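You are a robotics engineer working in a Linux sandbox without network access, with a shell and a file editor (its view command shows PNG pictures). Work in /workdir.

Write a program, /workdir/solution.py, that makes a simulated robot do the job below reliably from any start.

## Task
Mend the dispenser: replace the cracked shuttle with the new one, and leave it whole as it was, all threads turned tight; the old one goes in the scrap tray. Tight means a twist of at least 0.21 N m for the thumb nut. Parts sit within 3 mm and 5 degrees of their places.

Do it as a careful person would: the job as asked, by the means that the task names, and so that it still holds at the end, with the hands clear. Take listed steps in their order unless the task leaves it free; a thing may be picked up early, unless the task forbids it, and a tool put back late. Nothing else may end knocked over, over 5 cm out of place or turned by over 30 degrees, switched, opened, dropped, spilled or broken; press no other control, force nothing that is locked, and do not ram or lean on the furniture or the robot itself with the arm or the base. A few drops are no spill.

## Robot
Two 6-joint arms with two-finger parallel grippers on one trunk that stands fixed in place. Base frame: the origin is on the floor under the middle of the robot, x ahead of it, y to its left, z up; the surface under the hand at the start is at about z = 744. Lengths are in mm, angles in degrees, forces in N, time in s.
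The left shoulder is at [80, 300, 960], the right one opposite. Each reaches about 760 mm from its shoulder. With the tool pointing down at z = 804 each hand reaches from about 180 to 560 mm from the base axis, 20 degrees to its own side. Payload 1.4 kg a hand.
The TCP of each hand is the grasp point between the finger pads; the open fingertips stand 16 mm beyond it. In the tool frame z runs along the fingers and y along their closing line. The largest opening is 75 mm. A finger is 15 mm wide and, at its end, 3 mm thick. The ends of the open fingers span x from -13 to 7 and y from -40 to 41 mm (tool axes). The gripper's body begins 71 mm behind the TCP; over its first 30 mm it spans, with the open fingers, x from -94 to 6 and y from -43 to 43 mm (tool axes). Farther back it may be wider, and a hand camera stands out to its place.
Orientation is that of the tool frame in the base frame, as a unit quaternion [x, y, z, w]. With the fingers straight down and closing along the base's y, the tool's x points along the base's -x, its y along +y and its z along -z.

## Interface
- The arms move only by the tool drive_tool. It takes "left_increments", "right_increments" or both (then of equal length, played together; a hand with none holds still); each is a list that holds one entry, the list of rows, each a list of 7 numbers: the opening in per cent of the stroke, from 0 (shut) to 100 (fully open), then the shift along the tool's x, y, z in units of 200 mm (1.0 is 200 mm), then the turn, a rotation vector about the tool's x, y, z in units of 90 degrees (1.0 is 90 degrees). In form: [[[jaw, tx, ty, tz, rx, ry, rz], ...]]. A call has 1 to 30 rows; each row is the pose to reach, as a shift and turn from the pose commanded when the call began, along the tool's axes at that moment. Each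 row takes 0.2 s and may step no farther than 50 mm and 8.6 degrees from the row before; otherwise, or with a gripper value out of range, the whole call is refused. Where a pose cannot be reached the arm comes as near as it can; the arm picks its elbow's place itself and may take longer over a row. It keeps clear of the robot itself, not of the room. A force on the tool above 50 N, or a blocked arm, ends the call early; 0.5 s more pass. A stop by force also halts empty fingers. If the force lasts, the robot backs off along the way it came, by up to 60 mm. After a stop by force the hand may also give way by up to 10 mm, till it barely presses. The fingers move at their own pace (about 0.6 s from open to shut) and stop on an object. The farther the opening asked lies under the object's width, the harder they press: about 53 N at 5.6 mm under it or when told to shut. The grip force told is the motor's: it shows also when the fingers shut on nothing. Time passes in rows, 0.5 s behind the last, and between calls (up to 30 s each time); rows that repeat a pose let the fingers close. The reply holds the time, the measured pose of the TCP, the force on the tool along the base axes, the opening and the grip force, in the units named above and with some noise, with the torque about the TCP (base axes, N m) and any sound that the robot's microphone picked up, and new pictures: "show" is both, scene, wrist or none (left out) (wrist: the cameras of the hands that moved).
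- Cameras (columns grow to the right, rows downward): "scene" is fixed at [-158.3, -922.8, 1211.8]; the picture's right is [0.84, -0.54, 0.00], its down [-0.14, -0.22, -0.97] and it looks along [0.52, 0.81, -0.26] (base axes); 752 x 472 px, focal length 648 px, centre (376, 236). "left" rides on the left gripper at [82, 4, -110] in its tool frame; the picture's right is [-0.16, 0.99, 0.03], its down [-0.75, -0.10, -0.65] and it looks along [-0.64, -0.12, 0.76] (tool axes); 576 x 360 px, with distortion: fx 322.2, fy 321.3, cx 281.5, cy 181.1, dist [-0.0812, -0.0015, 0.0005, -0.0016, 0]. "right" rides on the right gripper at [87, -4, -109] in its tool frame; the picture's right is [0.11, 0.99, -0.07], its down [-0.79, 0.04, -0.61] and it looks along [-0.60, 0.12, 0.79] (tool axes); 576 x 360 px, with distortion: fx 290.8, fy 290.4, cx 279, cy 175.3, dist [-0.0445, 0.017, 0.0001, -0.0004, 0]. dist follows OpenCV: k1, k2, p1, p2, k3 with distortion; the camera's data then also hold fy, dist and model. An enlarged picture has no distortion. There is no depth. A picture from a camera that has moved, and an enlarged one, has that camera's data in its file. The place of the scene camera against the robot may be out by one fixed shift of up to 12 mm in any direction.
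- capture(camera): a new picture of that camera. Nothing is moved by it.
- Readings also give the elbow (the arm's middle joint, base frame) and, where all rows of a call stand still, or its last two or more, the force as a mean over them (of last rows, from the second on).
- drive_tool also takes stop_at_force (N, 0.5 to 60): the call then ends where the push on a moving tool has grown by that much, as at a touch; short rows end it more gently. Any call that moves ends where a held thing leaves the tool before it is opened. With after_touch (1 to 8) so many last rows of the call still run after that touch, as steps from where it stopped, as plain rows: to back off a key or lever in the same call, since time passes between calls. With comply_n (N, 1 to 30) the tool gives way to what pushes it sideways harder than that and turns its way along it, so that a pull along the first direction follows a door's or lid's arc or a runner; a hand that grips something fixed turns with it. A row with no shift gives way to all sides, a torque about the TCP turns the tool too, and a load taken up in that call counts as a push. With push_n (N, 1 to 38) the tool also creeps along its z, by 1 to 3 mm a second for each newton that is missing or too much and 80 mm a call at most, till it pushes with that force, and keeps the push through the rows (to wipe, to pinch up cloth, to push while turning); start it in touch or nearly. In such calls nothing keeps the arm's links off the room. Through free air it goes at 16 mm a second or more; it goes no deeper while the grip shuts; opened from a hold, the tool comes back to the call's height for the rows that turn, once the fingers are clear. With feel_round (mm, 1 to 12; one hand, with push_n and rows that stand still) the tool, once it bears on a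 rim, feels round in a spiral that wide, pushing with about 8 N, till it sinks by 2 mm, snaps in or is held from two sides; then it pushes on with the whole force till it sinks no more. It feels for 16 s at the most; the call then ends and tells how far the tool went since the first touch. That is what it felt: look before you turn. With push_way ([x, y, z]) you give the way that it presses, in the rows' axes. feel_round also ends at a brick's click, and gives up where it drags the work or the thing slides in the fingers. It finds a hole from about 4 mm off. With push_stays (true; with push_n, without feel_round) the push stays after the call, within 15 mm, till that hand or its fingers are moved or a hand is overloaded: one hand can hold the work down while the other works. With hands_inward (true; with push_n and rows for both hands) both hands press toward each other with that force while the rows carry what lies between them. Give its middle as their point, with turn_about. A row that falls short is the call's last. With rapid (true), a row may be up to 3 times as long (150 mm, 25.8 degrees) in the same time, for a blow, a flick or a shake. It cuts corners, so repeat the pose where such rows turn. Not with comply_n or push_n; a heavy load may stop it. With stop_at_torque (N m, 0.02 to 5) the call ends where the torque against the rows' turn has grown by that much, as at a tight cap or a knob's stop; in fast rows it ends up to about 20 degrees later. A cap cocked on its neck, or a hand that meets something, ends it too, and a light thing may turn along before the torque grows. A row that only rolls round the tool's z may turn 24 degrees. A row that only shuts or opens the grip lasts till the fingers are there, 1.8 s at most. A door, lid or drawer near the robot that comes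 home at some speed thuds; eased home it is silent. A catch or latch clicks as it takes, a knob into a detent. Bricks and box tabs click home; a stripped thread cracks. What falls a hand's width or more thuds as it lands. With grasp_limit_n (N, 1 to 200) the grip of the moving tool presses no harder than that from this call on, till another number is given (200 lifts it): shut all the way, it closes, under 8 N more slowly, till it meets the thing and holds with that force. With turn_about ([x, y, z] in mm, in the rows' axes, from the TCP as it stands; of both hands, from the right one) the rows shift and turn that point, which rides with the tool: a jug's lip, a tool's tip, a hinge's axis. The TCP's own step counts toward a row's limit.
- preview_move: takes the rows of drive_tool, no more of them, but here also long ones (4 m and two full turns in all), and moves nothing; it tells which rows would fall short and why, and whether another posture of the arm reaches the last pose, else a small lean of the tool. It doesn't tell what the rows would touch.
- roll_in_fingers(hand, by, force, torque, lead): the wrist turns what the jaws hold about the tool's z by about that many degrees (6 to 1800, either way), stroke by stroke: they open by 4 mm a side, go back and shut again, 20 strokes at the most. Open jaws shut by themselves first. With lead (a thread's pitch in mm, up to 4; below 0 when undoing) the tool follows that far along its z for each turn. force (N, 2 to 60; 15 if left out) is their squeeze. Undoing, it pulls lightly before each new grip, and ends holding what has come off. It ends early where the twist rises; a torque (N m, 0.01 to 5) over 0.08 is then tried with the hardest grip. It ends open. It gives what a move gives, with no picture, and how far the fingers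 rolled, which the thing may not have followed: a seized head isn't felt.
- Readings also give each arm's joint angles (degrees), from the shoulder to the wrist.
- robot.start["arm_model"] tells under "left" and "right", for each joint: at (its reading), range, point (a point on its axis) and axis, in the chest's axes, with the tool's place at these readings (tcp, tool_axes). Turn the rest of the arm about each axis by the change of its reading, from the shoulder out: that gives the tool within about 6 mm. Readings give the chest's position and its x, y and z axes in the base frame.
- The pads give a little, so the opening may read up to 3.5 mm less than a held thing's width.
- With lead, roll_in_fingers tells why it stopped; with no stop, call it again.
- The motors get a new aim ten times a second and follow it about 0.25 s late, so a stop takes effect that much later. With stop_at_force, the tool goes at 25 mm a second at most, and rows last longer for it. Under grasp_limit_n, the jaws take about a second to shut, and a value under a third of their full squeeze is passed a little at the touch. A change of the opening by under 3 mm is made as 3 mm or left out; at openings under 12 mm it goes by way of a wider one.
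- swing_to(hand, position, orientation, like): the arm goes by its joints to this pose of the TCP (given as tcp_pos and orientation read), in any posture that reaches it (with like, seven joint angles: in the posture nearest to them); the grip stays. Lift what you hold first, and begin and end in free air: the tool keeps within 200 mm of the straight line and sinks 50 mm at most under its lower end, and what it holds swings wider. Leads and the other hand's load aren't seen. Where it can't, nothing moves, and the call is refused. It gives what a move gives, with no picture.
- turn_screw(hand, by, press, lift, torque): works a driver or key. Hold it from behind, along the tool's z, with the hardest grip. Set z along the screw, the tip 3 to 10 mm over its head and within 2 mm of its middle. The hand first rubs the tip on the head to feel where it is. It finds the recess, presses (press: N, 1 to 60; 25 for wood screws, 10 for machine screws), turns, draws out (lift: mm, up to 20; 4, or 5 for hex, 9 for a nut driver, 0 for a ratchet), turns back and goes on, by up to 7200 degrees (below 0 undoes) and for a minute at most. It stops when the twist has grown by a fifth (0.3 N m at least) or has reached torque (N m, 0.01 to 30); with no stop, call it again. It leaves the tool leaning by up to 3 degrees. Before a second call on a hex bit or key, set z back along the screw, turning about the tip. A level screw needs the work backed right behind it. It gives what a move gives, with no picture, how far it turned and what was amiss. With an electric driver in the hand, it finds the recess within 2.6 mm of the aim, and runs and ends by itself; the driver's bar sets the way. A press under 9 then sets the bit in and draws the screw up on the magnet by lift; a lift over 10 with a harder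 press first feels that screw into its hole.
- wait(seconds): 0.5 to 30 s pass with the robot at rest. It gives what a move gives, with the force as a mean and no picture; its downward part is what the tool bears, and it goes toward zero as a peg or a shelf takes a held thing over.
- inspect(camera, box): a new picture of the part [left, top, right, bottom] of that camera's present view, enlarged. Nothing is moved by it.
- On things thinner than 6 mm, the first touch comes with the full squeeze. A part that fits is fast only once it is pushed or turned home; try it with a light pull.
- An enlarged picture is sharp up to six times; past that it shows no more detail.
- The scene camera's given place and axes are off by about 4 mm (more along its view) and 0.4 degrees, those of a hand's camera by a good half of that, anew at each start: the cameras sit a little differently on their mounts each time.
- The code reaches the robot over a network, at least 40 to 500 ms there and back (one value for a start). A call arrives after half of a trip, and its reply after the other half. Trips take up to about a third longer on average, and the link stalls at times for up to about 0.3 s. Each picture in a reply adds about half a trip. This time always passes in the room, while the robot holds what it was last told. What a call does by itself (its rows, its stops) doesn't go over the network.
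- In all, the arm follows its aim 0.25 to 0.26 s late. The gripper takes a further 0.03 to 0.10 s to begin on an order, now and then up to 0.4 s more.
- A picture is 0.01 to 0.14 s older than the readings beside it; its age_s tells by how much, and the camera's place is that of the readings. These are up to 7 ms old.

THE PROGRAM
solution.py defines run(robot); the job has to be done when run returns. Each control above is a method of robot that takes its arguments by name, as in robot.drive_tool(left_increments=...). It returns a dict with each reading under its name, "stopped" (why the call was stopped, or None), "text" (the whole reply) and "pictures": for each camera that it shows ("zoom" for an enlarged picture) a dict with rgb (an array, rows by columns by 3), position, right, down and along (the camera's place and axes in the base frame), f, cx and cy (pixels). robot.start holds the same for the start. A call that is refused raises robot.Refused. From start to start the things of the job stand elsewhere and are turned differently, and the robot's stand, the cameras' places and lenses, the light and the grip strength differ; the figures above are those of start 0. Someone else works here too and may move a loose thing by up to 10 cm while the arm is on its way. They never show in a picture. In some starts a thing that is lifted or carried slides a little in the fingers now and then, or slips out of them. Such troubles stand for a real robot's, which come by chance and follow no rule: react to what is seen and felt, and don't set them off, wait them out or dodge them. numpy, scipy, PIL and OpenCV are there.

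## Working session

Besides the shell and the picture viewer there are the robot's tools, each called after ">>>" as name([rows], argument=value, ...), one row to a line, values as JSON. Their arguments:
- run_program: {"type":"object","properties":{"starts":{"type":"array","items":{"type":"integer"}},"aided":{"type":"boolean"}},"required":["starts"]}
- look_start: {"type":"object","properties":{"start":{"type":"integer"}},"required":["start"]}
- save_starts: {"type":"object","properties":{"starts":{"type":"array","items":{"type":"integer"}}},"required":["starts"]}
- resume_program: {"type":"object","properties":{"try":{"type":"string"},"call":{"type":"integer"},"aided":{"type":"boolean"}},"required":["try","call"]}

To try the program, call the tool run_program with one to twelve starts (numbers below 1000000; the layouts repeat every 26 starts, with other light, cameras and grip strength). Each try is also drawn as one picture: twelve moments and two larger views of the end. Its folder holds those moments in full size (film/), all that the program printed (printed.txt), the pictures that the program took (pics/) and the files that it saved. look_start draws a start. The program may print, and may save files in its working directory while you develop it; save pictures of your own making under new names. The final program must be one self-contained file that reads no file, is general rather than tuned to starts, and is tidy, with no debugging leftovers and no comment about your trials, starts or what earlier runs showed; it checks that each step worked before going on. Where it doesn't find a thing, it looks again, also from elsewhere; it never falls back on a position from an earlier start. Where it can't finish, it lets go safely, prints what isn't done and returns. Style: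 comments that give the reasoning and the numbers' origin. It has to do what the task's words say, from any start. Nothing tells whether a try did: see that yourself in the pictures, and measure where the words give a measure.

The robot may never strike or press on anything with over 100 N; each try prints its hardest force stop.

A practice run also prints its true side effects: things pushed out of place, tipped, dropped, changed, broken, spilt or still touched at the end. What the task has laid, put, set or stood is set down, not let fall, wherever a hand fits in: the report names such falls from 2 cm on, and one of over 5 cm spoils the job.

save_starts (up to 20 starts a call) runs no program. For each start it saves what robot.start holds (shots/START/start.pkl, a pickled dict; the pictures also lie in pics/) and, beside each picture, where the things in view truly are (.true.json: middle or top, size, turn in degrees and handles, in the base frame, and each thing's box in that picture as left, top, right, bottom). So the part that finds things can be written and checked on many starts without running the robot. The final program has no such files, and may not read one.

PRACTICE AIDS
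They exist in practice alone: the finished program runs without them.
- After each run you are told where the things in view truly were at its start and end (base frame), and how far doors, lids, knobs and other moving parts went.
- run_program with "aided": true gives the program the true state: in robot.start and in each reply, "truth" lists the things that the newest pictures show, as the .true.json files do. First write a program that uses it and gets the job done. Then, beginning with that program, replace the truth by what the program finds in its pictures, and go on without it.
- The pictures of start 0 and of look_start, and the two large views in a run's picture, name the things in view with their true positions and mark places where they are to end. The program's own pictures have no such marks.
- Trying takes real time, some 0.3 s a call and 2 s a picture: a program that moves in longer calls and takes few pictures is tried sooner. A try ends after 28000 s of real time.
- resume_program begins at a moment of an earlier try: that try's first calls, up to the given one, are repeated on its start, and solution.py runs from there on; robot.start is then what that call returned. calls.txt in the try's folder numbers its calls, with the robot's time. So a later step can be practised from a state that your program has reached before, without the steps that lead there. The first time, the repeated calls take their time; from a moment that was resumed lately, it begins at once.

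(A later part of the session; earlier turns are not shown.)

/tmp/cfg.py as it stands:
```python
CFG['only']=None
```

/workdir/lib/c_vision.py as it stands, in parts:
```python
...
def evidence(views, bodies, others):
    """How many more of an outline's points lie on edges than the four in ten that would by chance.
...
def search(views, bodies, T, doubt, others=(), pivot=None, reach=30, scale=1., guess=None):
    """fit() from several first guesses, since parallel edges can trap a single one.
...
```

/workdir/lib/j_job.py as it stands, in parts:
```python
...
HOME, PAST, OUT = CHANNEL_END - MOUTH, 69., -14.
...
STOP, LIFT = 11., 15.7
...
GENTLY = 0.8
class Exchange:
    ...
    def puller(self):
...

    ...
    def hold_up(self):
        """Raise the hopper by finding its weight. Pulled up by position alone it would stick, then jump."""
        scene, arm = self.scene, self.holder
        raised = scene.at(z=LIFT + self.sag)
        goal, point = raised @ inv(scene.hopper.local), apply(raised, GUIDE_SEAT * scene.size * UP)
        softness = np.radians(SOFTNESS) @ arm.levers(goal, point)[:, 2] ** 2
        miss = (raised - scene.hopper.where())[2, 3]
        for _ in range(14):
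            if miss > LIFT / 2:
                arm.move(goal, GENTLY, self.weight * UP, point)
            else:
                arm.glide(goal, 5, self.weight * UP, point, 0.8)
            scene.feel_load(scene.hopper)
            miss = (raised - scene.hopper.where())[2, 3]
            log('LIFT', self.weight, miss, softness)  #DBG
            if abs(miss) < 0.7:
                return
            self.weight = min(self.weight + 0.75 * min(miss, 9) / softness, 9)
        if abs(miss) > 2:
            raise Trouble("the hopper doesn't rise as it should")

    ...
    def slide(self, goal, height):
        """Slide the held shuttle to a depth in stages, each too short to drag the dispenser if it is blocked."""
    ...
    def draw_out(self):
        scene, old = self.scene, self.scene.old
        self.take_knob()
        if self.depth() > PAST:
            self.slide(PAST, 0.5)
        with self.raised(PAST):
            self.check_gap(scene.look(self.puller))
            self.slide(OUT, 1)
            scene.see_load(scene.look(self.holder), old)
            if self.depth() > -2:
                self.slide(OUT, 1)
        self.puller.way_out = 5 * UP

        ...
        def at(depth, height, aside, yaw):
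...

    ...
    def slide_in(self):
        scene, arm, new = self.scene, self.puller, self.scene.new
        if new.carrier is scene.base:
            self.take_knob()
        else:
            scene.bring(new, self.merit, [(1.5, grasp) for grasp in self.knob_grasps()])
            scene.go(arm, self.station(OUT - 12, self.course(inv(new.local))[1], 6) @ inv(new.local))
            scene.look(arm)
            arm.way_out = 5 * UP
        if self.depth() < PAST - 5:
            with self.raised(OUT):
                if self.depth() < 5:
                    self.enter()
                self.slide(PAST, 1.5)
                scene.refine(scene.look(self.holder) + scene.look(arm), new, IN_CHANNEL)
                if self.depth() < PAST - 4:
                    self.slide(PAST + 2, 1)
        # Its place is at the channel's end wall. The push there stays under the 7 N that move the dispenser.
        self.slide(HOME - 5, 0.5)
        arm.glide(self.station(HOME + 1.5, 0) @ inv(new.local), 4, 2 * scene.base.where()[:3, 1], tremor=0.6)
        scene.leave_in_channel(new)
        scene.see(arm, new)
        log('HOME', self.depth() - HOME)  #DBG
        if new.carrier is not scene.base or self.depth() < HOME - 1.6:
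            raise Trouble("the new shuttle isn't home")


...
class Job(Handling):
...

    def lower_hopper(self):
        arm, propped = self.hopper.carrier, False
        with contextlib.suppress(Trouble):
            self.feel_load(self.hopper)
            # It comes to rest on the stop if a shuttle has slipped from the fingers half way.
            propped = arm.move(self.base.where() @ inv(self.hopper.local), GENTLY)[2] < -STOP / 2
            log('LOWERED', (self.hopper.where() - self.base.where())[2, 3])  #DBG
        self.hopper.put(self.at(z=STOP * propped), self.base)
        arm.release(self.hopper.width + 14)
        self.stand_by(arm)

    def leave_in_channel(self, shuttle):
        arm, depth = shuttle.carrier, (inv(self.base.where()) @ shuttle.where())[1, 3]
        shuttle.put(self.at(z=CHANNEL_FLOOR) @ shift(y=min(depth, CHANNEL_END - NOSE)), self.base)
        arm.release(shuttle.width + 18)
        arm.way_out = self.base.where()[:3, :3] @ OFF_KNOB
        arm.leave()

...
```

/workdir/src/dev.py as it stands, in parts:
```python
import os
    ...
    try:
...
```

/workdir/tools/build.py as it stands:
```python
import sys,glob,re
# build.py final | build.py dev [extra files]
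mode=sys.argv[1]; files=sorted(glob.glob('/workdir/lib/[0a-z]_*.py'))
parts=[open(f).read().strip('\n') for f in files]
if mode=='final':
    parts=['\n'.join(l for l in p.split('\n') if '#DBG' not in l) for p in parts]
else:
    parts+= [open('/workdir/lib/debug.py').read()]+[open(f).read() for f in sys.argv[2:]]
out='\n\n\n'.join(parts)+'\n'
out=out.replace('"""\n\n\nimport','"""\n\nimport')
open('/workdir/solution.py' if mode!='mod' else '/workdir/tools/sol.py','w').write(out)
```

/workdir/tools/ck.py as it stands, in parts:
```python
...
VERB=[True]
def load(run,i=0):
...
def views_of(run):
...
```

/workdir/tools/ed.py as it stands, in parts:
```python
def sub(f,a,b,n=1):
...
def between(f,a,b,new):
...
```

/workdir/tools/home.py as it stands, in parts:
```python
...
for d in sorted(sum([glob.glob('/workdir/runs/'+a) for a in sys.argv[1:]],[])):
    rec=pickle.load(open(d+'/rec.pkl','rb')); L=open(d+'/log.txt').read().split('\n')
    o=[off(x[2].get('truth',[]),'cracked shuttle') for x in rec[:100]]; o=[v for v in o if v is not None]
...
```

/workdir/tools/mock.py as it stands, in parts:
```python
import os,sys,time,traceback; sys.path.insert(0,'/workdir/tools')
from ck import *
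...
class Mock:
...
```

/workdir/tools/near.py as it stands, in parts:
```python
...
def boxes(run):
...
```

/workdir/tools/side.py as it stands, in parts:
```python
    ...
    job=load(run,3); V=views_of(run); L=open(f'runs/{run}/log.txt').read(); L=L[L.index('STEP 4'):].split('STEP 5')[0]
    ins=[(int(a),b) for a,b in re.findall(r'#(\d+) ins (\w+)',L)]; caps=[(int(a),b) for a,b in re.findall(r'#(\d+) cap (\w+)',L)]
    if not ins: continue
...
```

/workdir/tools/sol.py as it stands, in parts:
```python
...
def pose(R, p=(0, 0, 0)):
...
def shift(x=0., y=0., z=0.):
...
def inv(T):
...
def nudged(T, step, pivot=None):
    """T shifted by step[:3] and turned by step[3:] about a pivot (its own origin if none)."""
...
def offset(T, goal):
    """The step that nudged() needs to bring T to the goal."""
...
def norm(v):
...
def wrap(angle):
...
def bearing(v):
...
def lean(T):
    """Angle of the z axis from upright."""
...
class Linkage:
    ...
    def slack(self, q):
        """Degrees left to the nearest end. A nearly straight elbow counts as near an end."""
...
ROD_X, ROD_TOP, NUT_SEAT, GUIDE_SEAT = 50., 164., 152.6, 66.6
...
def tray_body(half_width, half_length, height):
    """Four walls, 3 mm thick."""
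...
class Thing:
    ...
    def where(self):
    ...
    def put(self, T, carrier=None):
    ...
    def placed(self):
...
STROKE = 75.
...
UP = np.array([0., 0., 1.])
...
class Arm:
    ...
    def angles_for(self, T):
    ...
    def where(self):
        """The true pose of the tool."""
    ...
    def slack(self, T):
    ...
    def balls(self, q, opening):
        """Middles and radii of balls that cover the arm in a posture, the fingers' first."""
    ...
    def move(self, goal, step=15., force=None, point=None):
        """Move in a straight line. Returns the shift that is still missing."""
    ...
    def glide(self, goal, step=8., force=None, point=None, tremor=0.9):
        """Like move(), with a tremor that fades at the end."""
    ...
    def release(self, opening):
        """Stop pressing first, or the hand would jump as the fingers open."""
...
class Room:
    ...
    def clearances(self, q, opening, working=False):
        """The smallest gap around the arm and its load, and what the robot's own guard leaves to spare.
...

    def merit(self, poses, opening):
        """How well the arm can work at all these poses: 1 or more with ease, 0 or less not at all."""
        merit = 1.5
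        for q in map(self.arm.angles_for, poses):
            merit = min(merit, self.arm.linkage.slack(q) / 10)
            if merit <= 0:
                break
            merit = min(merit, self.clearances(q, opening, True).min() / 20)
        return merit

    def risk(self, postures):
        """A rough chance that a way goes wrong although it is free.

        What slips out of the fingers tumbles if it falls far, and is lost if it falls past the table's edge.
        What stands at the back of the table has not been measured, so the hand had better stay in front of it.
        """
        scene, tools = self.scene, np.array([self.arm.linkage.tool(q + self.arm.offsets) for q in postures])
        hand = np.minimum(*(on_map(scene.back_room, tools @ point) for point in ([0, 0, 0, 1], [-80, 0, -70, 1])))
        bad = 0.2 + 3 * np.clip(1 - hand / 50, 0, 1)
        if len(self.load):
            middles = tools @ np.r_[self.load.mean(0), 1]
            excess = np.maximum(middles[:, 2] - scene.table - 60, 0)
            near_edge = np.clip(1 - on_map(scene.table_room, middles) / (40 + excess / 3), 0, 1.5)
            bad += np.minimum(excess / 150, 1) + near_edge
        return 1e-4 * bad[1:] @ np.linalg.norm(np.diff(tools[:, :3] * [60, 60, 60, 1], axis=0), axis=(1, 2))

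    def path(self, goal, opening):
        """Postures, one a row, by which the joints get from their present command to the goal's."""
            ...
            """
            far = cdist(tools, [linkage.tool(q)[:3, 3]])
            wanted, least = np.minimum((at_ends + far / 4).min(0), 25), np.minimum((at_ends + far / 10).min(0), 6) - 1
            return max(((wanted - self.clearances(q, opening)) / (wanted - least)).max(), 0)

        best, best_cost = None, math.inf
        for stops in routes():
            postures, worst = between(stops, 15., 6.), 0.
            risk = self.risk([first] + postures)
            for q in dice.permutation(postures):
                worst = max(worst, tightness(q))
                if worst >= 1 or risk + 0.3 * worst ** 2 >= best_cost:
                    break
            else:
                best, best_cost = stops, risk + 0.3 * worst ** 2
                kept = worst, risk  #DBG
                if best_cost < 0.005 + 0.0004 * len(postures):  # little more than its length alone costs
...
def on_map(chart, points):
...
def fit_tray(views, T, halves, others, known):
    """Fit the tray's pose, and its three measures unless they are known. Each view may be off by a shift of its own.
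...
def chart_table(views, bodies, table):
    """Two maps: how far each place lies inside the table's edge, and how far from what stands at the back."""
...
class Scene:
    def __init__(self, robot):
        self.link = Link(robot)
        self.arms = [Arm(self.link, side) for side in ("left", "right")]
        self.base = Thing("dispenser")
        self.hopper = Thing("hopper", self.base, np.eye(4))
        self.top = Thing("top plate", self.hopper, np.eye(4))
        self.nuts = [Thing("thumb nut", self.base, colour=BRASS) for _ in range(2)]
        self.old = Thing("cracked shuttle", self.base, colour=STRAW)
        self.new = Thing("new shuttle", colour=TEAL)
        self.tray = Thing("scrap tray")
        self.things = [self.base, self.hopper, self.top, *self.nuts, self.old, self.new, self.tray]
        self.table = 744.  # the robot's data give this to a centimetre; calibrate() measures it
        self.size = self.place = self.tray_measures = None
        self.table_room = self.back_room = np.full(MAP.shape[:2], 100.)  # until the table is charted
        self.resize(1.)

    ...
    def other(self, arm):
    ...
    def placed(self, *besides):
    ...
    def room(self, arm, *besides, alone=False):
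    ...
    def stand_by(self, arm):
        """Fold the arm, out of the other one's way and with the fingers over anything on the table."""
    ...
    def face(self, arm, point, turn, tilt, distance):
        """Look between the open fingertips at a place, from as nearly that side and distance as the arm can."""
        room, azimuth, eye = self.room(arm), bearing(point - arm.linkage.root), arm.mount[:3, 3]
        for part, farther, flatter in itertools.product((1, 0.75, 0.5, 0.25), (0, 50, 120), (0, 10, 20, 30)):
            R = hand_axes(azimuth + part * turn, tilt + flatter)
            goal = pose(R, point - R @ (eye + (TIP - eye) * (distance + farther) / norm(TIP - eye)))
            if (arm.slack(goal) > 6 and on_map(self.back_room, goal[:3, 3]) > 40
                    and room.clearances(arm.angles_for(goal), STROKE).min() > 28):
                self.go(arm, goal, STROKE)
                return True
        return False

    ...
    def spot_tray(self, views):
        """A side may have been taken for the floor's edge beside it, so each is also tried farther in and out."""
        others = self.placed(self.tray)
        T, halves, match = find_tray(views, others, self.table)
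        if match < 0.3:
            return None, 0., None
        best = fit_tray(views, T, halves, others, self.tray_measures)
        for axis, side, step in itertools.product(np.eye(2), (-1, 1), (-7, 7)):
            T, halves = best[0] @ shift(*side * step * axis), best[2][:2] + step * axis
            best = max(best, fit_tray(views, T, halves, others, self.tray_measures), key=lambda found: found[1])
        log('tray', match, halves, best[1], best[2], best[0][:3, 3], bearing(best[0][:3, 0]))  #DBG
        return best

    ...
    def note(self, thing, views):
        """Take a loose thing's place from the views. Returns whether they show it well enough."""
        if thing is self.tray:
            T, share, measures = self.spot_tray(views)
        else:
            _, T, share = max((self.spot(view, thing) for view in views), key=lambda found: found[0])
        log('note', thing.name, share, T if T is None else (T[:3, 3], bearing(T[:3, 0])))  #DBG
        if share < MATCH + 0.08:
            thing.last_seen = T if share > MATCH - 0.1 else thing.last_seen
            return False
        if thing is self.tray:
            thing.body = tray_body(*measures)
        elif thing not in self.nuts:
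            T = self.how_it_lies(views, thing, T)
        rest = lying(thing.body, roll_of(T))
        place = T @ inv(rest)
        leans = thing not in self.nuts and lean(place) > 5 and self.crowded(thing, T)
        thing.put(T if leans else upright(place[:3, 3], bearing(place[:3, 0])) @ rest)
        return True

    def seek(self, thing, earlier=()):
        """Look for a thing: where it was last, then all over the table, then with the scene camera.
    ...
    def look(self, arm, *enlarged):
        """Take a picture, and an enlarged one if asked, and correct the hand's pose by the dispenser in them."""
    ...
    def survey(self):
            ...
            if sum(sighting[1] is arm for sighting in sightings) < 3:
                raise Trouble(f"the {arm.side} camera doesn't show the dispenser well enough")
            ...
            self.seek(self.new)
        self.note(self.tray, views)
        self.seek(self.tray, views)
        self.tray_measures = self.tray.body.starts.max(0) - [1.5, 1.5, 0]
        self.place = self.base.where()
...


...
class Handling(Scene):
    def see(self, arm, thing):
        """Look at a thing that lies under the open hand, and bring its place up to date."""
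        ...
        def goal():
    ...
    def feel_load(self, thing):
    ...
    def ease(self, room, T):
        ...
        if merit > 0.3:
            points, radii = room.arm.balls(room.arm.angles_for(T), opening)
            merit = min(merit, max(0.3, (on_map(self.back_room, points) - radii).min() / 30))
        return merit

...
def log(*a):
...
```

```bash
cd /workdir && cat > /tmp/e3.py <<'EOF'
import sys; sys.path.insert(0,'/workdir/tools')
from ed import *
sub('e_room.py','''    def merit(self, poses, opening):''','''    def back_gap(self, q, opening):
        """How far the arm stays in front of what stands at the back: leaflets, under 300 mm tall."""
        points, radii = self.arm.balls(q, opening)
        return np.maximum(on_map(self.scene.back_room, points), points[:, 2] - self.scene.table - 270).__sub__(radii).min()

    def merit(self, poses, opening):''')
sub('e_room.py','''        """How far the arm stays in front of what stands at the back: leaflets, under 300 mm tall."""
        points, radii = self.arm.balls(q, opening)
        return np.maximum(on_map(self.scene.back_room, points), points[:, 2] - self.scene.table - 270).__sub__(radii).min()
''','''        """How far the arm stays before or above what stands at the back. Leaflets are some 280 mm tall."""
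        points, radii = self.arm.balls(q, opening)
        gaps = np.maximum(on_map(self.scene.back_room, points), points[:, 2] - self.scene.table - 280)
        return (gaps - radii).min()
''')
sub('e_room.py','def risk(self, postures):','def risk(self, postures, opening):')
sub('e_room.py','''        hand = np.minimum(*(on_map(scene.back_room, tools @ point) for point in ([0, 0, 0, 1], [-80, 0, -70, 1])))
        bad = 0.2 + 3 * np.clip(1 - hand / 50, 0, 1)
''','''        bad = 0.2 + np.clip([(25 - self.back_gap(q, opening)) / 10 for q in postures], 0, 5)
''')
sub('e_room.py','self.risk([first] + postures)','self.risk([first] + postures, opening)')
sub('h_handling.py','''            points, radii = room.arm.balls(room.arm.angles_for(T), opening)
            merit = min(merit, max(0.3, (on_map(self.back_room, points) - radii).min() / 30))
''','''            merit = min(merit, max(0.3, room.back_gap(room.arm.angles_for(T), opening) / 30))
''')
sub('g_scene.py','''            if (arm.slack(goal) > 6 and on_map(self.back_room, goal[:3, 3]) > 40
                    and room.clearances(arm.angles_for(goal), STROKE).min() > 28):
''','''            q = arm.angles_for(goal)
            if arm.slack(goal) > 6 and room.back_gap(q, STROKE) > 20 and room.clearances(q, STROKE).min() > 28:
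''')
sub('g_scene.py','''        self.note(self.tray, views)
        self.seek(self.tray, views)
''','''        if self.note(self.tray, views):
            self.table_room, self.back_room = chart_table(views, self.placed(), self.table)
        self.seek(self.tray, views)  # its measures need a closer look
''')
sub('g_scene.py','''        if match < 0.3:
            return None, 0., None
        best = fit_tray(views, T, halves, others, self.tray_measures)
''','''        fits = [fit_tray(views, *guess, others, self.tray_measures)
                for guess in [(T, halves)] * (match > 0.3) + self.tray_sightings[-1:]]
        if not fits:
            return None, 0., None
        best = max(fits, key=lambda found: found[1])
''')
sub('g_scene.py','''            thing.body = tray_body(*measures)
''','''            thing.body = tray_body(*measures)
            self.tray_sightings.append((T, measures[:2]))
''')
sub('g_scene.py','''        self.size = self.place = self.tray_measures = None
''','''        self.size = self.place = self.tray_measures = None
        self.tray_sightings = []
''')
EOF
cp tools/sol.py /tmp/sol_old.py; python3 /tmp/e3.py && python3 tools/build.py mod && cat tools/mock.py; sed -n 95,114p lib/f_find.py
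```

```text
import os,sys,time,traceback; sys.path.insert(0,'/workdir/tools')
from ck import *
import truth
class Mock:
    class Refused(Exception): pass
    def __init__(s,job): s.job=job; s.t=0; s.calls=0; s.state=dict(job.link.state); s.cmd={a.side:a.commanded for a in job.arms}; s.low=[99,None]; s.slack=99
    def put(s,side,T):
        s.cmd[side]=T; s.state=dict(s.state); s.state[side+'_tcp_pos']=T[:3,3].tolist(); s.state[side+'_orientation']=Rotation.from_matrix(T[:3,:3]).as_quat().tolist()
        s.state.update(stopped=None,text='',time_s=s.t)
    def drive_tool(s,**k):
        side='left' if 'left_increments' in k else 'right'; rows=np.array(k[side+'_increments'][0]); T0=s.cmd[side]; P=np.eye(4); f=3 if k.get('rapid') else 1
        arm=s.job.arms[side=='right']
        assert 1<=len(rows)<=30
        for r in rows:
            Q=pose(rot(r[4:]*90),r[1:4]*200); d=offset(P,Q); P=Q
            assert norm(d[:3])<=50*f and norm(d[3:])<=8.6*f and 0<=r[0]<=100,(d,r[0])
            s.slack=min(s.slack,arm.linkage.slack(arm.linkage.angles(T0@Q)))
        s.t+=0.2*len(rows)+0.8; s.calls+=1; s.put(side,T0@P)
        w=rows[-1,0]*.75
        if w==0:
            held=[t for t in s.job.things if t.carrier is arm]; w=held[0].width-3 if held else 24
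        s.state[side+'_gripper_width']=w
        if 'stop_at_torque' in k: s.state['stopped']='torque'
        return s.state
    def swing_to(s,hand,position,orientation,like):
        s.put(hand,pose(Rotation.from_quat(orientation).as_matrix(),position)); return s.state
sol.record=lambda *a:None
PICS=[0]
def pic(*a): PICS[0]+=1
Arm.holds=lambda s,w:s.opening==0
Scene.picture=pic
class Dummy:
    def teal(s): return s
def look(s,arm,*e): pic(); e and pic(); return [Dummy()]*2
Scene.look=look; Scene.refine=lambda *a,**k:True; Scene.note=lambda *a:True
sol.fit=lambda v,b,T,*a:(T,1); sol.overlay=lambda *a:None; sol.fit_in_patch=lambda v,p,b,T,*a:(T,1)
NutHand.twist=lambda s:0.1
class F:
    def __init__(s,n): s.start=pickle.load(open(f'/workdir/shots/{n}/start.pkl','rb'))
def make(n):
    fs=sorted(f for f in glob.glob('/workdir/runs/0[12]*_start*/ck_0.pkl') if int(f.split('start')[1].split('/')[0])%26==n)
    j=Job(F(n)); th=truth.things(n)
    for f in glob.glob(f'/workdir/runs/01[5-9]_start{n}/rec.pkl'):
        for x in pickle.load(open(f,'rb'))[:30]: th+=[t for t in x[2].get('truth',[]) if 'centre' in t]
    T,k=truth_pose(th); d={t['name']:t for t in th}
    for m in (n+26,n+52):
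        if glob.glob(f'/workdir/shots/{m}'):
            for t in truth.things(m): d.setdefault(t['name'],t)
    j.resize(k); j.place=T; j.base.put(shift(-float(os.environ.get('NEAR',0)))@T); j.table=T[2,3]
    j.new.put(upright([*d['shuttle']['centre'][:2],j.table],d['shuttle']['yaw'])@shift(y=-3.25*k))
    t=d['scrap tray']; j.tray.body=tray_body(t['size'][0]/2-1.5,t['size'][1]/2-1.5,t['size'][2]); j.tray.put(upright([*t['centre'][:2],j.table],t['yaw']))
    if fs: o=load(fs[-1]); j.table_room,j.back_room=CELL*cv2.distanceTransform(binary_fill_holes(o.table_room>0).astype(np.uint8),cv2.DIST_L2,3),o.back_room
    else:
        m=np.zeros(MAP.shape[:2],np.uint8); P=np.vstack([apply(S,b.starts)[:,1::-1] for b,S in j.placed()])
        cv2.fillConvexPoly(m,cv2.convexHull(((P-MAP[0,0,::-1])/CELL).astype(np.int32)),1); m=cv2.dilate(m,np.ones((61,61)))
        j.table_room=CELL*cv2.distanceTransform(m,cv2.DIST_L2,3); j.back_room=np.full(m.shape,200.)
    j.table_room=j.table_room-CELL*cv2.distanceTransform((j.table_room<=0).astype(np.uint8),cv2.DIST_L2,3)
    for a in j.arms:
        a.commanded=shift(-60,0,max(0,1000-a.commanded[2,3]))@a.commanded@pose(about(1,-10))
    j.link.robot=r=Mock(j)
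    for a in j.arms: r.put(a.side,a.commanded)
    j.link.state=r.state
    return j
if __name__=='__main__':
    NOTES=[]
    def lg(*a):
        if a[0] in('PLAN',): NOTES.append(f"P{a[1]:.2f}{a[2][0]}{a[4]:.0f}"+('r' if a[-1] else ''))
        if a[0]=='STAND': NOTES.clear(); NOTES.append(f'S{a[3]}')
        if a[0]=='EXCHANGE': NOTES.append(f"X{a[1]:.2f}{a[2][0]}{a[3]}/{a[4]}/{a[5]}")
        if a[0]=='NUTHAND' and len(NOTES)<3: NOTES.append(f"N{a[1][0]}{a[2]}/{a[4]-a[3]:.0f}")
        if a[0]=='path' and (a[2]<.5 or a[3].min()<2): NOTES.append(f"safe{a[2]:.1f}/{a[3].min():.0f}@{a[3].argmin()}")
        if a[0]=='path' and (a[5] or a[4]>3): NOTES.append(f"{'L' if a[5] else 'r'}{a[4]:.1f}/{a[2]:.1f}")
        if a[0]=='NOSE': NOTES.append(f'yaw{a[1]}')
    sol.log=lg
    for n in map(int,sys.argv[1:]):
        NOTES.clear(); t0=time.time(); PICS[0]=0
        try: j=make(n)
        except KeyError as e: print(n,'missing',e); continue
        try:
            for name,step in j.steps()[1:-2]: step()
            j.fold(); res='ok'
        except Trouble as e: res=f'TROUBLE {name}: {e} @'+' '.join(f.name for f in traceback.extract_tb(e.__traceback__)[1:])
        except Exception: res=traceback.format_exc()[-700:]
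        r=j.link.robot
        print(n,res,f'sim {r.t:.0f}s calls {r.calls} pics {PICS[0]} cpu {time.time()-t0:.0f} slack {r.slack:.0f}',*NOTES,flush=True)
    """Fit the tray's pose, and its three measures unless they are known. Each view may be off by a shift of its own.

    Returns the pose, the share of matching edges, and half width, half length and height.
    """
    # Unknowns: x, y, yaw, half width, half length, height, then the views' shifts.
    usual = np.r_[T[:2, 3], bearing(T[:3, 0]), 54, 84, TRAY_RIM, np.zeros(3 * len(views))]
    doubt = np.r_[10, 10, 5, 5, 8, 1.5, [1.5] * 3 * len(views)]
    if known is not None:
        usual[3:6], doubt[3:6], halves = known, 0.01, known[:2]
    x, share = np.r_[usual[:3], halves, usual[5:]], 0.
    for reach in (6, 5, 4, 3, 2, 1.5):
        terms = []
        for view, own in zip(views, np.eye(len(views))):
            P = upright(np.r_[x[:2], T[2, 3]] + own @ x[6:].reshape(-1, 3), x[2])
            points, rate, *edges = edge_terms(view, [(tray_body(*x[3:6]), P)], others, reach)
            terms.append((np.c_[rate[:, :2], np.radians(np.cross(points - P[:3, 3], rate))[:, 2],
                                rate @ P[:3, :3] * apply(inv(P), points) / x[3:6], np.kron(own, rate)], *edges))
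        step, share = toward_edges(terms, reach, np.diag(doubt ** -2.), x - usual)
        x += step
    return upright(np.r_[x[:2], T[2, 3]], x[2]), share, x[3:6]
```

```bash
cd /workdir && cat > /tmp/e4.py <<'EOF'
import sys; sys.path.insert(0,'/workdir/tools')
from ed import *
between('j_job.py','''    def lower_hopper(self):''','''    def leave_in_channel''','''    def yield_to_rods(self):
        """The rods keep the held hopper in its place and square, so a seeming miss there is an error in the hand's
        pose. To work against it would only jam the plate on their threads."""
        plate = self.hopper.where() @ shift(z=GUIDE_SEAT * self.size)
        miss = offset(plate, self.base.where()) * [1, 1, 0, 0, 0, 1]
        log('YIELD', miss)  #DBG
        self.hopper.put(nudged(self.hopper.where(), miss, plate[:3, 3]), self.hopper.carrier)

    def lower_hopper(self):
        arm, height = self.hopper.carrier, 0.
        with contextlib.suppress(Trouble):
            self.feel_load(self.hopper)
            self.yield_to_rods()
            seat = self.base.where() @ inv(self.hopper.local)
            # Held up on its way, it either sticks on the rods or rests on the stop of a shuttle that is half in.
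            held_up = arm.move(seat, GENTLY)[2] < -3 and arm.glide(seat, tremor=0.6)[2] < -STOP / 2
            log('LOWERED', (self.hopper.where() - self.base.where())[2, 3])  #DBG
            if held_up:
                arm.release(self.hopper.width + 14)
                views, parts = self.look(arm), (self.hopper, self.top)
                height = max((0, STOP), key=lambda z: evidence(
                    views, [(part.body, self.at(z=z)) for part in parts], [self.base.placed()]))
                log('PROPPED', height)  #DBG
        self.hopper.put(self.at(z=height), self.base)
        arm.release(self.hopper.width + 14)
        self.stand_by(arm)

''')
sub('j_job.py','''        scene, arm = self.scene, self.holder
        raised = scene.at(z=LIFT + self.sag)
''','''        scene, arm = self.scene, self.holder
        scene.yield_to_rods()
        raised = scene.at(z=LIFT + self.sag)
''')
sub('j_job.py','''        scene.leave_in_channel(new)
        scene.see(arm, new)
''','''        scene.hopper.put(scene.base.where(), scene.base)  # by now no stop can be under it
        scene.leave_in_channel(new)
        scene.see(arm, new)
''')
sub('j_job.py','''                self.slide(OUT, 1)
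        self.puller.way_out = 5 * UP
''','''                self.slide(OUT, 1)
        scene.hopper.put(scene.base.where(), scene.base)
        self.puller.way_out = 5 * UP
''')
EOF
python3 /tmp/e4.py && python3 tools/build.py mod && grep -n "def evidence" -A14 lib/c_vision.py; cat > /tmp/t2.py <<'EOF'
# can a holder's view tell a seated hopper from a raised one?
import sys,re; sys.path.insert(0,'/workdir/tools')
from ck import *
VERB[0]=False
for d in sorted(glob.glob('/workdir/runs/038*')):
    run=d.split('/')[-1]; j=load(run,3); V=views_of(run); L=open(d+'/log.txt').read()
    n=int(re.findall(r'#(\d+) cap',L[:L.index('LIFT')])[-1]); m=int(re.findall(r'#(\d+) cap',L[L.index('LIFT'):])[0]); out=[]
    for v,zs in((V[n],(0,11)),(V[m],(0,14,15,16))):
        T,share=search([v],[(j.base.body,np.eye(4))],j.base.where(),(5,5,5,1,1,2),j.placed(j.base),v.camera[:3,3])
        out.append([round(share,2)]+[round(evidence([v],[(p.body,T@shift(z=z*j.size)) for p in (j.hopper,j.top)],[(j.base.body,T)])) for z in zs])
    print(run,*out)
EOF
python3 /tmp/t2.py 2>&1 | sed 's/np.float64//g'
```

```text
159:def evidence(views, bodies, others):
160-    """How many more of an outline's points lie on edges than the four in ten that would by chance.
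161-
162-    Unlike the share, this doesn't favour a pose that merely hides the edges which don't fit.
163-    """
164-    terms = (edge_terms(view, bodies, others, 1.5) for view in views)
165-    return sum((((np.abs(place) < 1) & (height > 3)).any(1) - 0.4).sum() for *_, place, height in terms)
166-
167-
168-def toward_edges(terms, reach, stiffness, moved):
169-    """One step of a fit, and the share of points that then have an edge within a pixel.
170-
171-    terms: for each view (the points' rates by the unknowns, the edges' distances, their strengths).
172-    stiffness draws the unknowns back from where they have moved.
173-    """
038_start211 [0.75, 40, -33] [0.81, 25, 16, 13, -20]
038_start215 [0.84, 67, 0] [0.86, 1, 37, -4, 1]
038_start219 [0.89, 60, -9] [0.84, 11, 67, 35, 11]
038_start222 [0.9, 36, -18] [0.85, 2, 22, -14, -18]
038_start224 [0.91, 92, -12] [0.89, 1, 23, -38, -40]
038_start225 [0.88, 56, 21] [0.8, 29, 48, 25, 16]
038_start227 [0.88, 38, -16] [0.83, 5, 103, 37, 8]
038_start229 [0.88, 81, -15] [0.86, 9, 29, 52, -6]
038_start230 [0.9, 60, -27] [0.85, 8, 74, 11, -1]
038_start231 [0.91, 85, -11] [0.87, 17, 8, 12, 45]
038_start243 [0.77, 43, -39] [0.72, -4, -18, -2, -10]
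038_start257 [0.85, 54, -32] [0.85, -28, 50, 18, 6]
```

```bash
cd /workdir && python3 - <<'EOF'
import sys; sys.path.insert(0,'/workdir/tools')
from ed import *
sub('j_job.py','height = max((0, STOP), key','height = max((0, *STOP + np.arange(-2, 3)), key')
EOF
python3 tools/build.py mod; sed -i "s#runs/0\[12\]\*_start#runs/03*_start#" tools/mock.py; (OMP_NUM_THREADS=1 timeout 560 python3 tools/mock.py 17 14 24 15 23 13 0 1 2 3 4 5 6 > /tmp/m1.txt 2>&1 &  OMP_NUM_THREADS=1 timeout 560 python3 tools/mock.py 7 8 9 10 11 12 16 18 19 20 21 22 25 > /tmp/m2.txt 2>&1; wait); cut -c1-230 /tmp/m1.txt /tmp/m2.txt
```

```text
17 ok sim 548s calls 187 pics 54 cpu 21 slack 8 X0.71r1/66/0 Nl25/160 Nl25/150 X0.71r1/66/0 P0.43l48r L1.0/1.0 P0.61r37 L4.7/1.0 X0.71r1/66/0 P0.69l48 L1.9/1.0 yaw-10
14 ok sim 575s calls 202 pics 57 cpu 31 slack 7 X0.62r1/66/0 Nl25/150 Nl25/160 X0.62r1/66/0 P0.48l42r L1.7/0.9 P0.61l26 L5.0/0.9 X0.62r1/66/0 P0.56r12r L0.3/1.0 P0.72l42 L6.3/1.0 yaw10
24 ok sim 546s calls 194 pics 54 cpu 21 slack 6 X0.89r1/61/0 Nl33/120 Nl25/140 X0.89r1/61/0 P0.76l48 L1.8/1.0 X1.00r1/66/0 P0.69r12r L0.2/1.0 P0.86l45 L1.2/1.0 yaw10
15 ok sim 466s calls 165 pics 51 cpu 11 slack 8 X0.39l-1/66/0 X0.39l-1/66/0 X0.66l-1/56/0 X-0.16r1/56/0 X0.66l-1/56/0 X0.02r1/66/0 X0.25l-1/66/0 X0.39l-1/66/0 P0.84r48 L1.9/1.0 X0.39l-1/66/0 P0.52r45 L1.2/1.0 yaw10
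23 ok sim 532s calls 189 pics 57 cpu 21 slack 7 S-30 Nl25/160 Nl25/160 X0.99r1/66/0 P1.00l48 L6.0/1.0 X0.99r1/66/0 P0.67r12r L0.8/1.0 P0.85l48 L1.8/1.0 yaw-10
13 ok sim 576s calls 206 pics 57 cpu 23 slack 7 X1.00l-1/66/0 Nl25/160 Nl41/120 X1.00l-1/66/0 P0.97r48 L1.4/1.0 X1.00l-1/66/0 P0.39r37r L5.1/1.0 P0.68l26r L0.6/0.8 P0.87r45 L1.1/1.0 yaw10
0 ok sim 568s calls 205 pics 57 cpu 16 slack 8 X1.00l-1/66/0 Nl25/160 Nl41/130 X1.00l-1/66/0 P0.79r45 L1.3/1.0 X1.00l-1/66/0 P0.53l26r L0.3/1.0 P0.69r26r L0.4/0.9 P0.87r45 L0.5/1.0 yaw-10
1 ok sim 573s calls 212 pics 60 cpu 28 slack 5 X0.96r1/66/0 Nl25/150 Nl25/140 X0.96r1/66/0 P0.50l48r L1.0/1.0 P0.77r37 L0.8/1.0 X0.96r1/66/0 P0.21l47r L1.2/0.9 P0.65l12r L0.3/1.0 P0.83l45 L1.8/1.0 yaw10
2 ok sim 523s calls 188 pics 52 cpu 14 slack 8 X0.96r1/66/0 Nl33/120 Nl25/130 X0.96r1/66/0 P0.54l48r L1.5/1.0 P0.77r37 L1.0/1.0 X0.96r1/66/0 P0.83l48 L1.7/0.9 yaw10
3 ok sim 502s calls 178 pics 51 cpu 4 slack 8 X1.00l-1/66/0 Nl25/150 Nl33/120 X1.00l-1/66/0 P0.64r48 L1.8/1.0 X1.00l-1/66/0 P0.88r45 L0.8/1.0 yaw10
4 ok sim 533s calls 183 pics 54 cpu 12 slack 8 X0.62r1/66/0 Nl25/160 Nl25/160 X0.62r1/66/0 P0.60l48 L1.7/0.9 X0.62r1/66/0 P0.51r12r L0.6/1.0 P0.64l48 L1.0/1.0 yaw10
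5 ok sim 520s calls 184 pics 54 cpu 15 slack 8 X0.97r1/66/0 Nl25/150 Nl25/160 X0.97r1/66/0 P0.45l48r L0.9/1.0 P0.77r37 L1.4/1.0 X0.97r1/66/0 P0.69l42 L5.2/1.0 yaw10
6 ok sim 539s calls 197 pics 54 cpu 11 slack 7 X1.00l-1/66/0 Nl25/140 Nl41/100 X1.00l-1/66/0 P1.00r48 L1.1/1.0 X1.00l-1/66/0 P0.65l12r L0.5/1.0 P0.85r45 L0.2/0.9 yaw-10
7 ok sim 514s calls 179 pics 51 cpu 8 slack 8 X1.00r1/61/0 Nl25/130 Nl41/130 X1.00r1/61/0 P0.86l48 L1.7/1.0 X1.00r1/66/0 P0.91l45 L0.9/1.0 yaw10
8 ok sim 528s calls 184 pics 53 cpu 11 slack 8 X0.69l-1/66/0 Nl25/160 Nl25/150 X0.69l-1/66/0 P0.80r42 L1.4/1.0 X0.69l-1/66/0 P0.61l42r L0.1/1.0 P0.76r42 L1.0/1.0 yaw10
9 ok sim 480s calls 168 pics 51 cpu 10 slack 6 X0.75l-1/56/0 Nl25/160 Nl25/150 X0.75l-1/56/0 P1.00r48 L1.3/0.9 X0.75l-1/56/0 P0.49r48 L0.8/1.0 yaw10
10 ok sim 596s calls 219 pics 60 cpu 27 slack 8 X1.00r1/66/0 Nl33/130 Nl33/130 X1.00r1/66/0 P0.42l48r L1.2/1.0 P0.77r37 L1.1/0.9 X1.00r1/66/0 P0.53r26r L0.3/1.0 P0.70r12r L0.2/1.0 P0.88l45 L4.4/1.0 yaw10
11 ok sim 560s calls 194 pics 54 cpu 20 slack 8 X1.00r1/66/0 Nl25/130 Nl25/140 X1.00r1/66/0 P0.56l45 L7.6/1.0 X1.00r1/66/0 P0.31r42r L0.7/0.9 P0.79l45 L2.7/0.9 yaw10
12 ok sim 526s calls 192 pics 57 cpu 20 slack 2 S-30 Nl25/160 Nl25/160 X1.00r1/66/0 P0.83l48 L7.1/1.0 X1.00r1/66/0 P0.66l12r L0.6/1.0 P0.83l45 L1.7/1.0 yaw-10
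16 ok sim 521s calls 187 pics 54 cpu 10 slack 10 X1.00l-1/66/0 Nl25/160 Nl41/140 X1.00l-1/66/0 P1.00r48 L1.4/0.9 X1.00l-1/66/0 P0.70r12r L0.5/1.0 P0.89r45 L0.6/1.0 yaw-10
18 ok sim 558s calls 203 pics 56 cpu 26 slack 8 X0.97r1/66/0 Nl33/120 Nl25/160 X0.97r1/66/0 P0.85l48 L5.9/1.0 X0.97r1/66/0 P0.44l37r L0.8/1.0 P0.64r42r L0.8/1.0 P0.82l45 L2.3/1.0 yaw10
19 ok sim 492s calls 176 pics 51 cpu 5 slack 8 X1.00l-1/66/0 Nl25/140 Nl41/130 X1.00l-1/66/0 P0.98r48 L1.5/0.9 X1.00l-1/66/0 P0.83r45 L1.5/1.0 yaw10
20 ok sim 532s calls 191 pics 54 cpu 11 slack 8 X0.89l-1/61/0 Nl25/130 Nl41/130 X0.89l-1/61/0 P0.98r48 L1.2/0.9 X1.00r1/66/0 P0.66r12r L0.6/1.0 P0.86l45 L0.6/1.0 yaw10
21 ok sim 568s calls 205 pics 57 cpu 17 slack 7 X1.00l-1/66/0 Nl25/160 Nl25/130 X1.00l-1/66/0 P0.44r45r L0.8/1.0 P0.58r12 L1.0/1.0 X1.00l-1/66/0 P0.71l26r L1.7/1.0 P0.91r45 L0.8/1.0 yaw10
22 ok sim 508s calls 185 pics 54 cpu 16 slack 9 X0.89r1/61/0 Nl25/140 Nl33/140 X0.89r1/61/0 P0.67l48 L1.8/1.0 X0.89r1/61/0 P0.38l37r L0.2/1.0 P0.84l48 L0.8/0.9 yaw10
25 ok sim 556s calls 199 pics 57 cpu 25 slack 8 X1.00r1/66/0 Nl25/150 Nl25/150 X1.00r1/66/0 P0.52l48r L1.4/1.0 P0.77r37 L1.0/0.9 X1.00r1/66/0 P0.55l37r L0.1/1.0 P0.88l45 L1.4/1.0 yaw10
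```

```bash
cd /workdir && cat > /tmp/t3.py <<'EOF'
# the close look at the tray with the table charted: poses found, and gap to the true leaflets
import sys; sys.path.insert(0,'/workdir/tools')
from mock import *
from near import boxes
sol.log=lambda *a:None
seen=set()
for d in sorted(glob.glob('/workdir/runs/03*/ck_0.pkl'))[::-1]:
    run=d.split('/')[-2]; n=int(run.split('start')[1])%26
    if n in seen: continue
    try: B=boxes(run)
    except Exception: continue
    seen.add(n); j=load(run,0); j.link.robot=r=Mock(j); j.link.state=r.state; out=[]
    for thing in (j.tray,j.new):
        point=thing.where()[:3,3]; local=thing.local; thing.local=None
        arm=min(j.arms,key=lambda a:norm(point-a.linkage.root)); j.stand_by(j.other(arm))
        for turn in (-55,0,55):
            if j.face(arm,point,turn,0,340):
                T=arm.where(); out.append(f"{wrap(bearing(-T[:3,0])-bearing(point-arm.linkage.root)):.0f}/{180-lean(T):.0f}/{norm((T@arm.mount)[:3,3]-point):.0f}")
            else: out.append('NONE')
        thing.local=local; out.append('|')
    print(n,*out)
EOF
OMP_NUM_THREADS=1 python3 /tmp/t3.py | sort -n
```

```text
0 -55/30/340 -0/10/340 41/20/340 | -14/20/340 -0/20/340 55/20/340 |
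1 -55/20/390 -0/10/340 41/30/340 | -55/30/340 0/20/390 55/30/460 |
2 -55/10/340 -0/10/340 55/20/340 | -55/20/340 0/10/340 41/20/340 |
3 -55/20/390 0/10/340 41/30/340 | -55/10/340 0/20/340 55/20/340 |
4 -55/10/340 0/0/340 55/10/340 | -55/0/340 0/0/340 55/10/340 |
5 -55/20/340 0/10/340 41/20/340 | -55/10/340 0/10/340 41/10/340 |
6 -55/0/340 0/0/340 55/10/340 | -55/0/340 0/0/340 55/0/340 |
7 -55/10/340 0/10/340 41/20/340 | -55/10/340 0/10/340 41/0/340 |
8 -55/0/340 0/0/340 55/0/340 | -41/0/390 -0/0/340 55/0/340 |
9 -55/20/460 -0/0/340 55/0/340 | -14/10/460 -0/20/340 55/20/340 |
10 -55/30/460 0/10/340 41/30/340 | -55/10/340 0/20/340 41/20/390 |
11 -55/10/340 0/10/340 55/20/340 | -55/20/340 0/10/340 28/10/340 |
12 -55/0/340 0/0/340 55/0/340 | -55/0/390 0/0/340 55/0/340 |
13 -41/30/340 0/30/390 41/30/390 | -41/20/460 0/10/340 41/20/340 |
14 -55/10/340 0/0/340 41/10/340 | -55/10/460 0/0/340 55/0/340 |
15 -41/30/340 0/30/390 41/30/340 | -55/20/390 -0/20/340 55/10/340 |
16 -55/20/390 0/10/340 41/20/340 | -55/10/340 0/10/340 41/20/340 |
17 -55/30/390 0/30/340 55/30/340 | -55/20/460 0/0/340 41/30/340 |
18 -55/20/340 0/10/340 41/20/340 | -41/30/460 -0/20/390 55/20/340 |
19 -55/20/390 0/10/340 55/20/460 | -55/10/340 0/20/340 41/30/390 |
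20 -55/0/340 0/0/340 55/10/340 | -55/0/340 0/10/340 41/30/340 |
21 -55/10/340 0/0/340 55/20/340 | -27/10/460 0/10/390 55/10/340 |
22 -55/20/340 -0/10/340 55/20/390 | -55/20/340 -0/20/340 41/10/340 |
23 -55/0/340 0/0/340 55/10/340 | -55/0/340 0/0/340 55/20/340 |
24 -55/0/340 -0/0/340 55/0/340 | -55/0/340 0/0/340 41/0/390 |
25 -55/0/340 -0/0/340 55/10/340 | -55/30/340 0/20/340 41/20/390 |
```

```bash
cd /workdir && python3 tools/build.py dev src/dev.py /tmp/cfg.py
```

```text
(no output)
```

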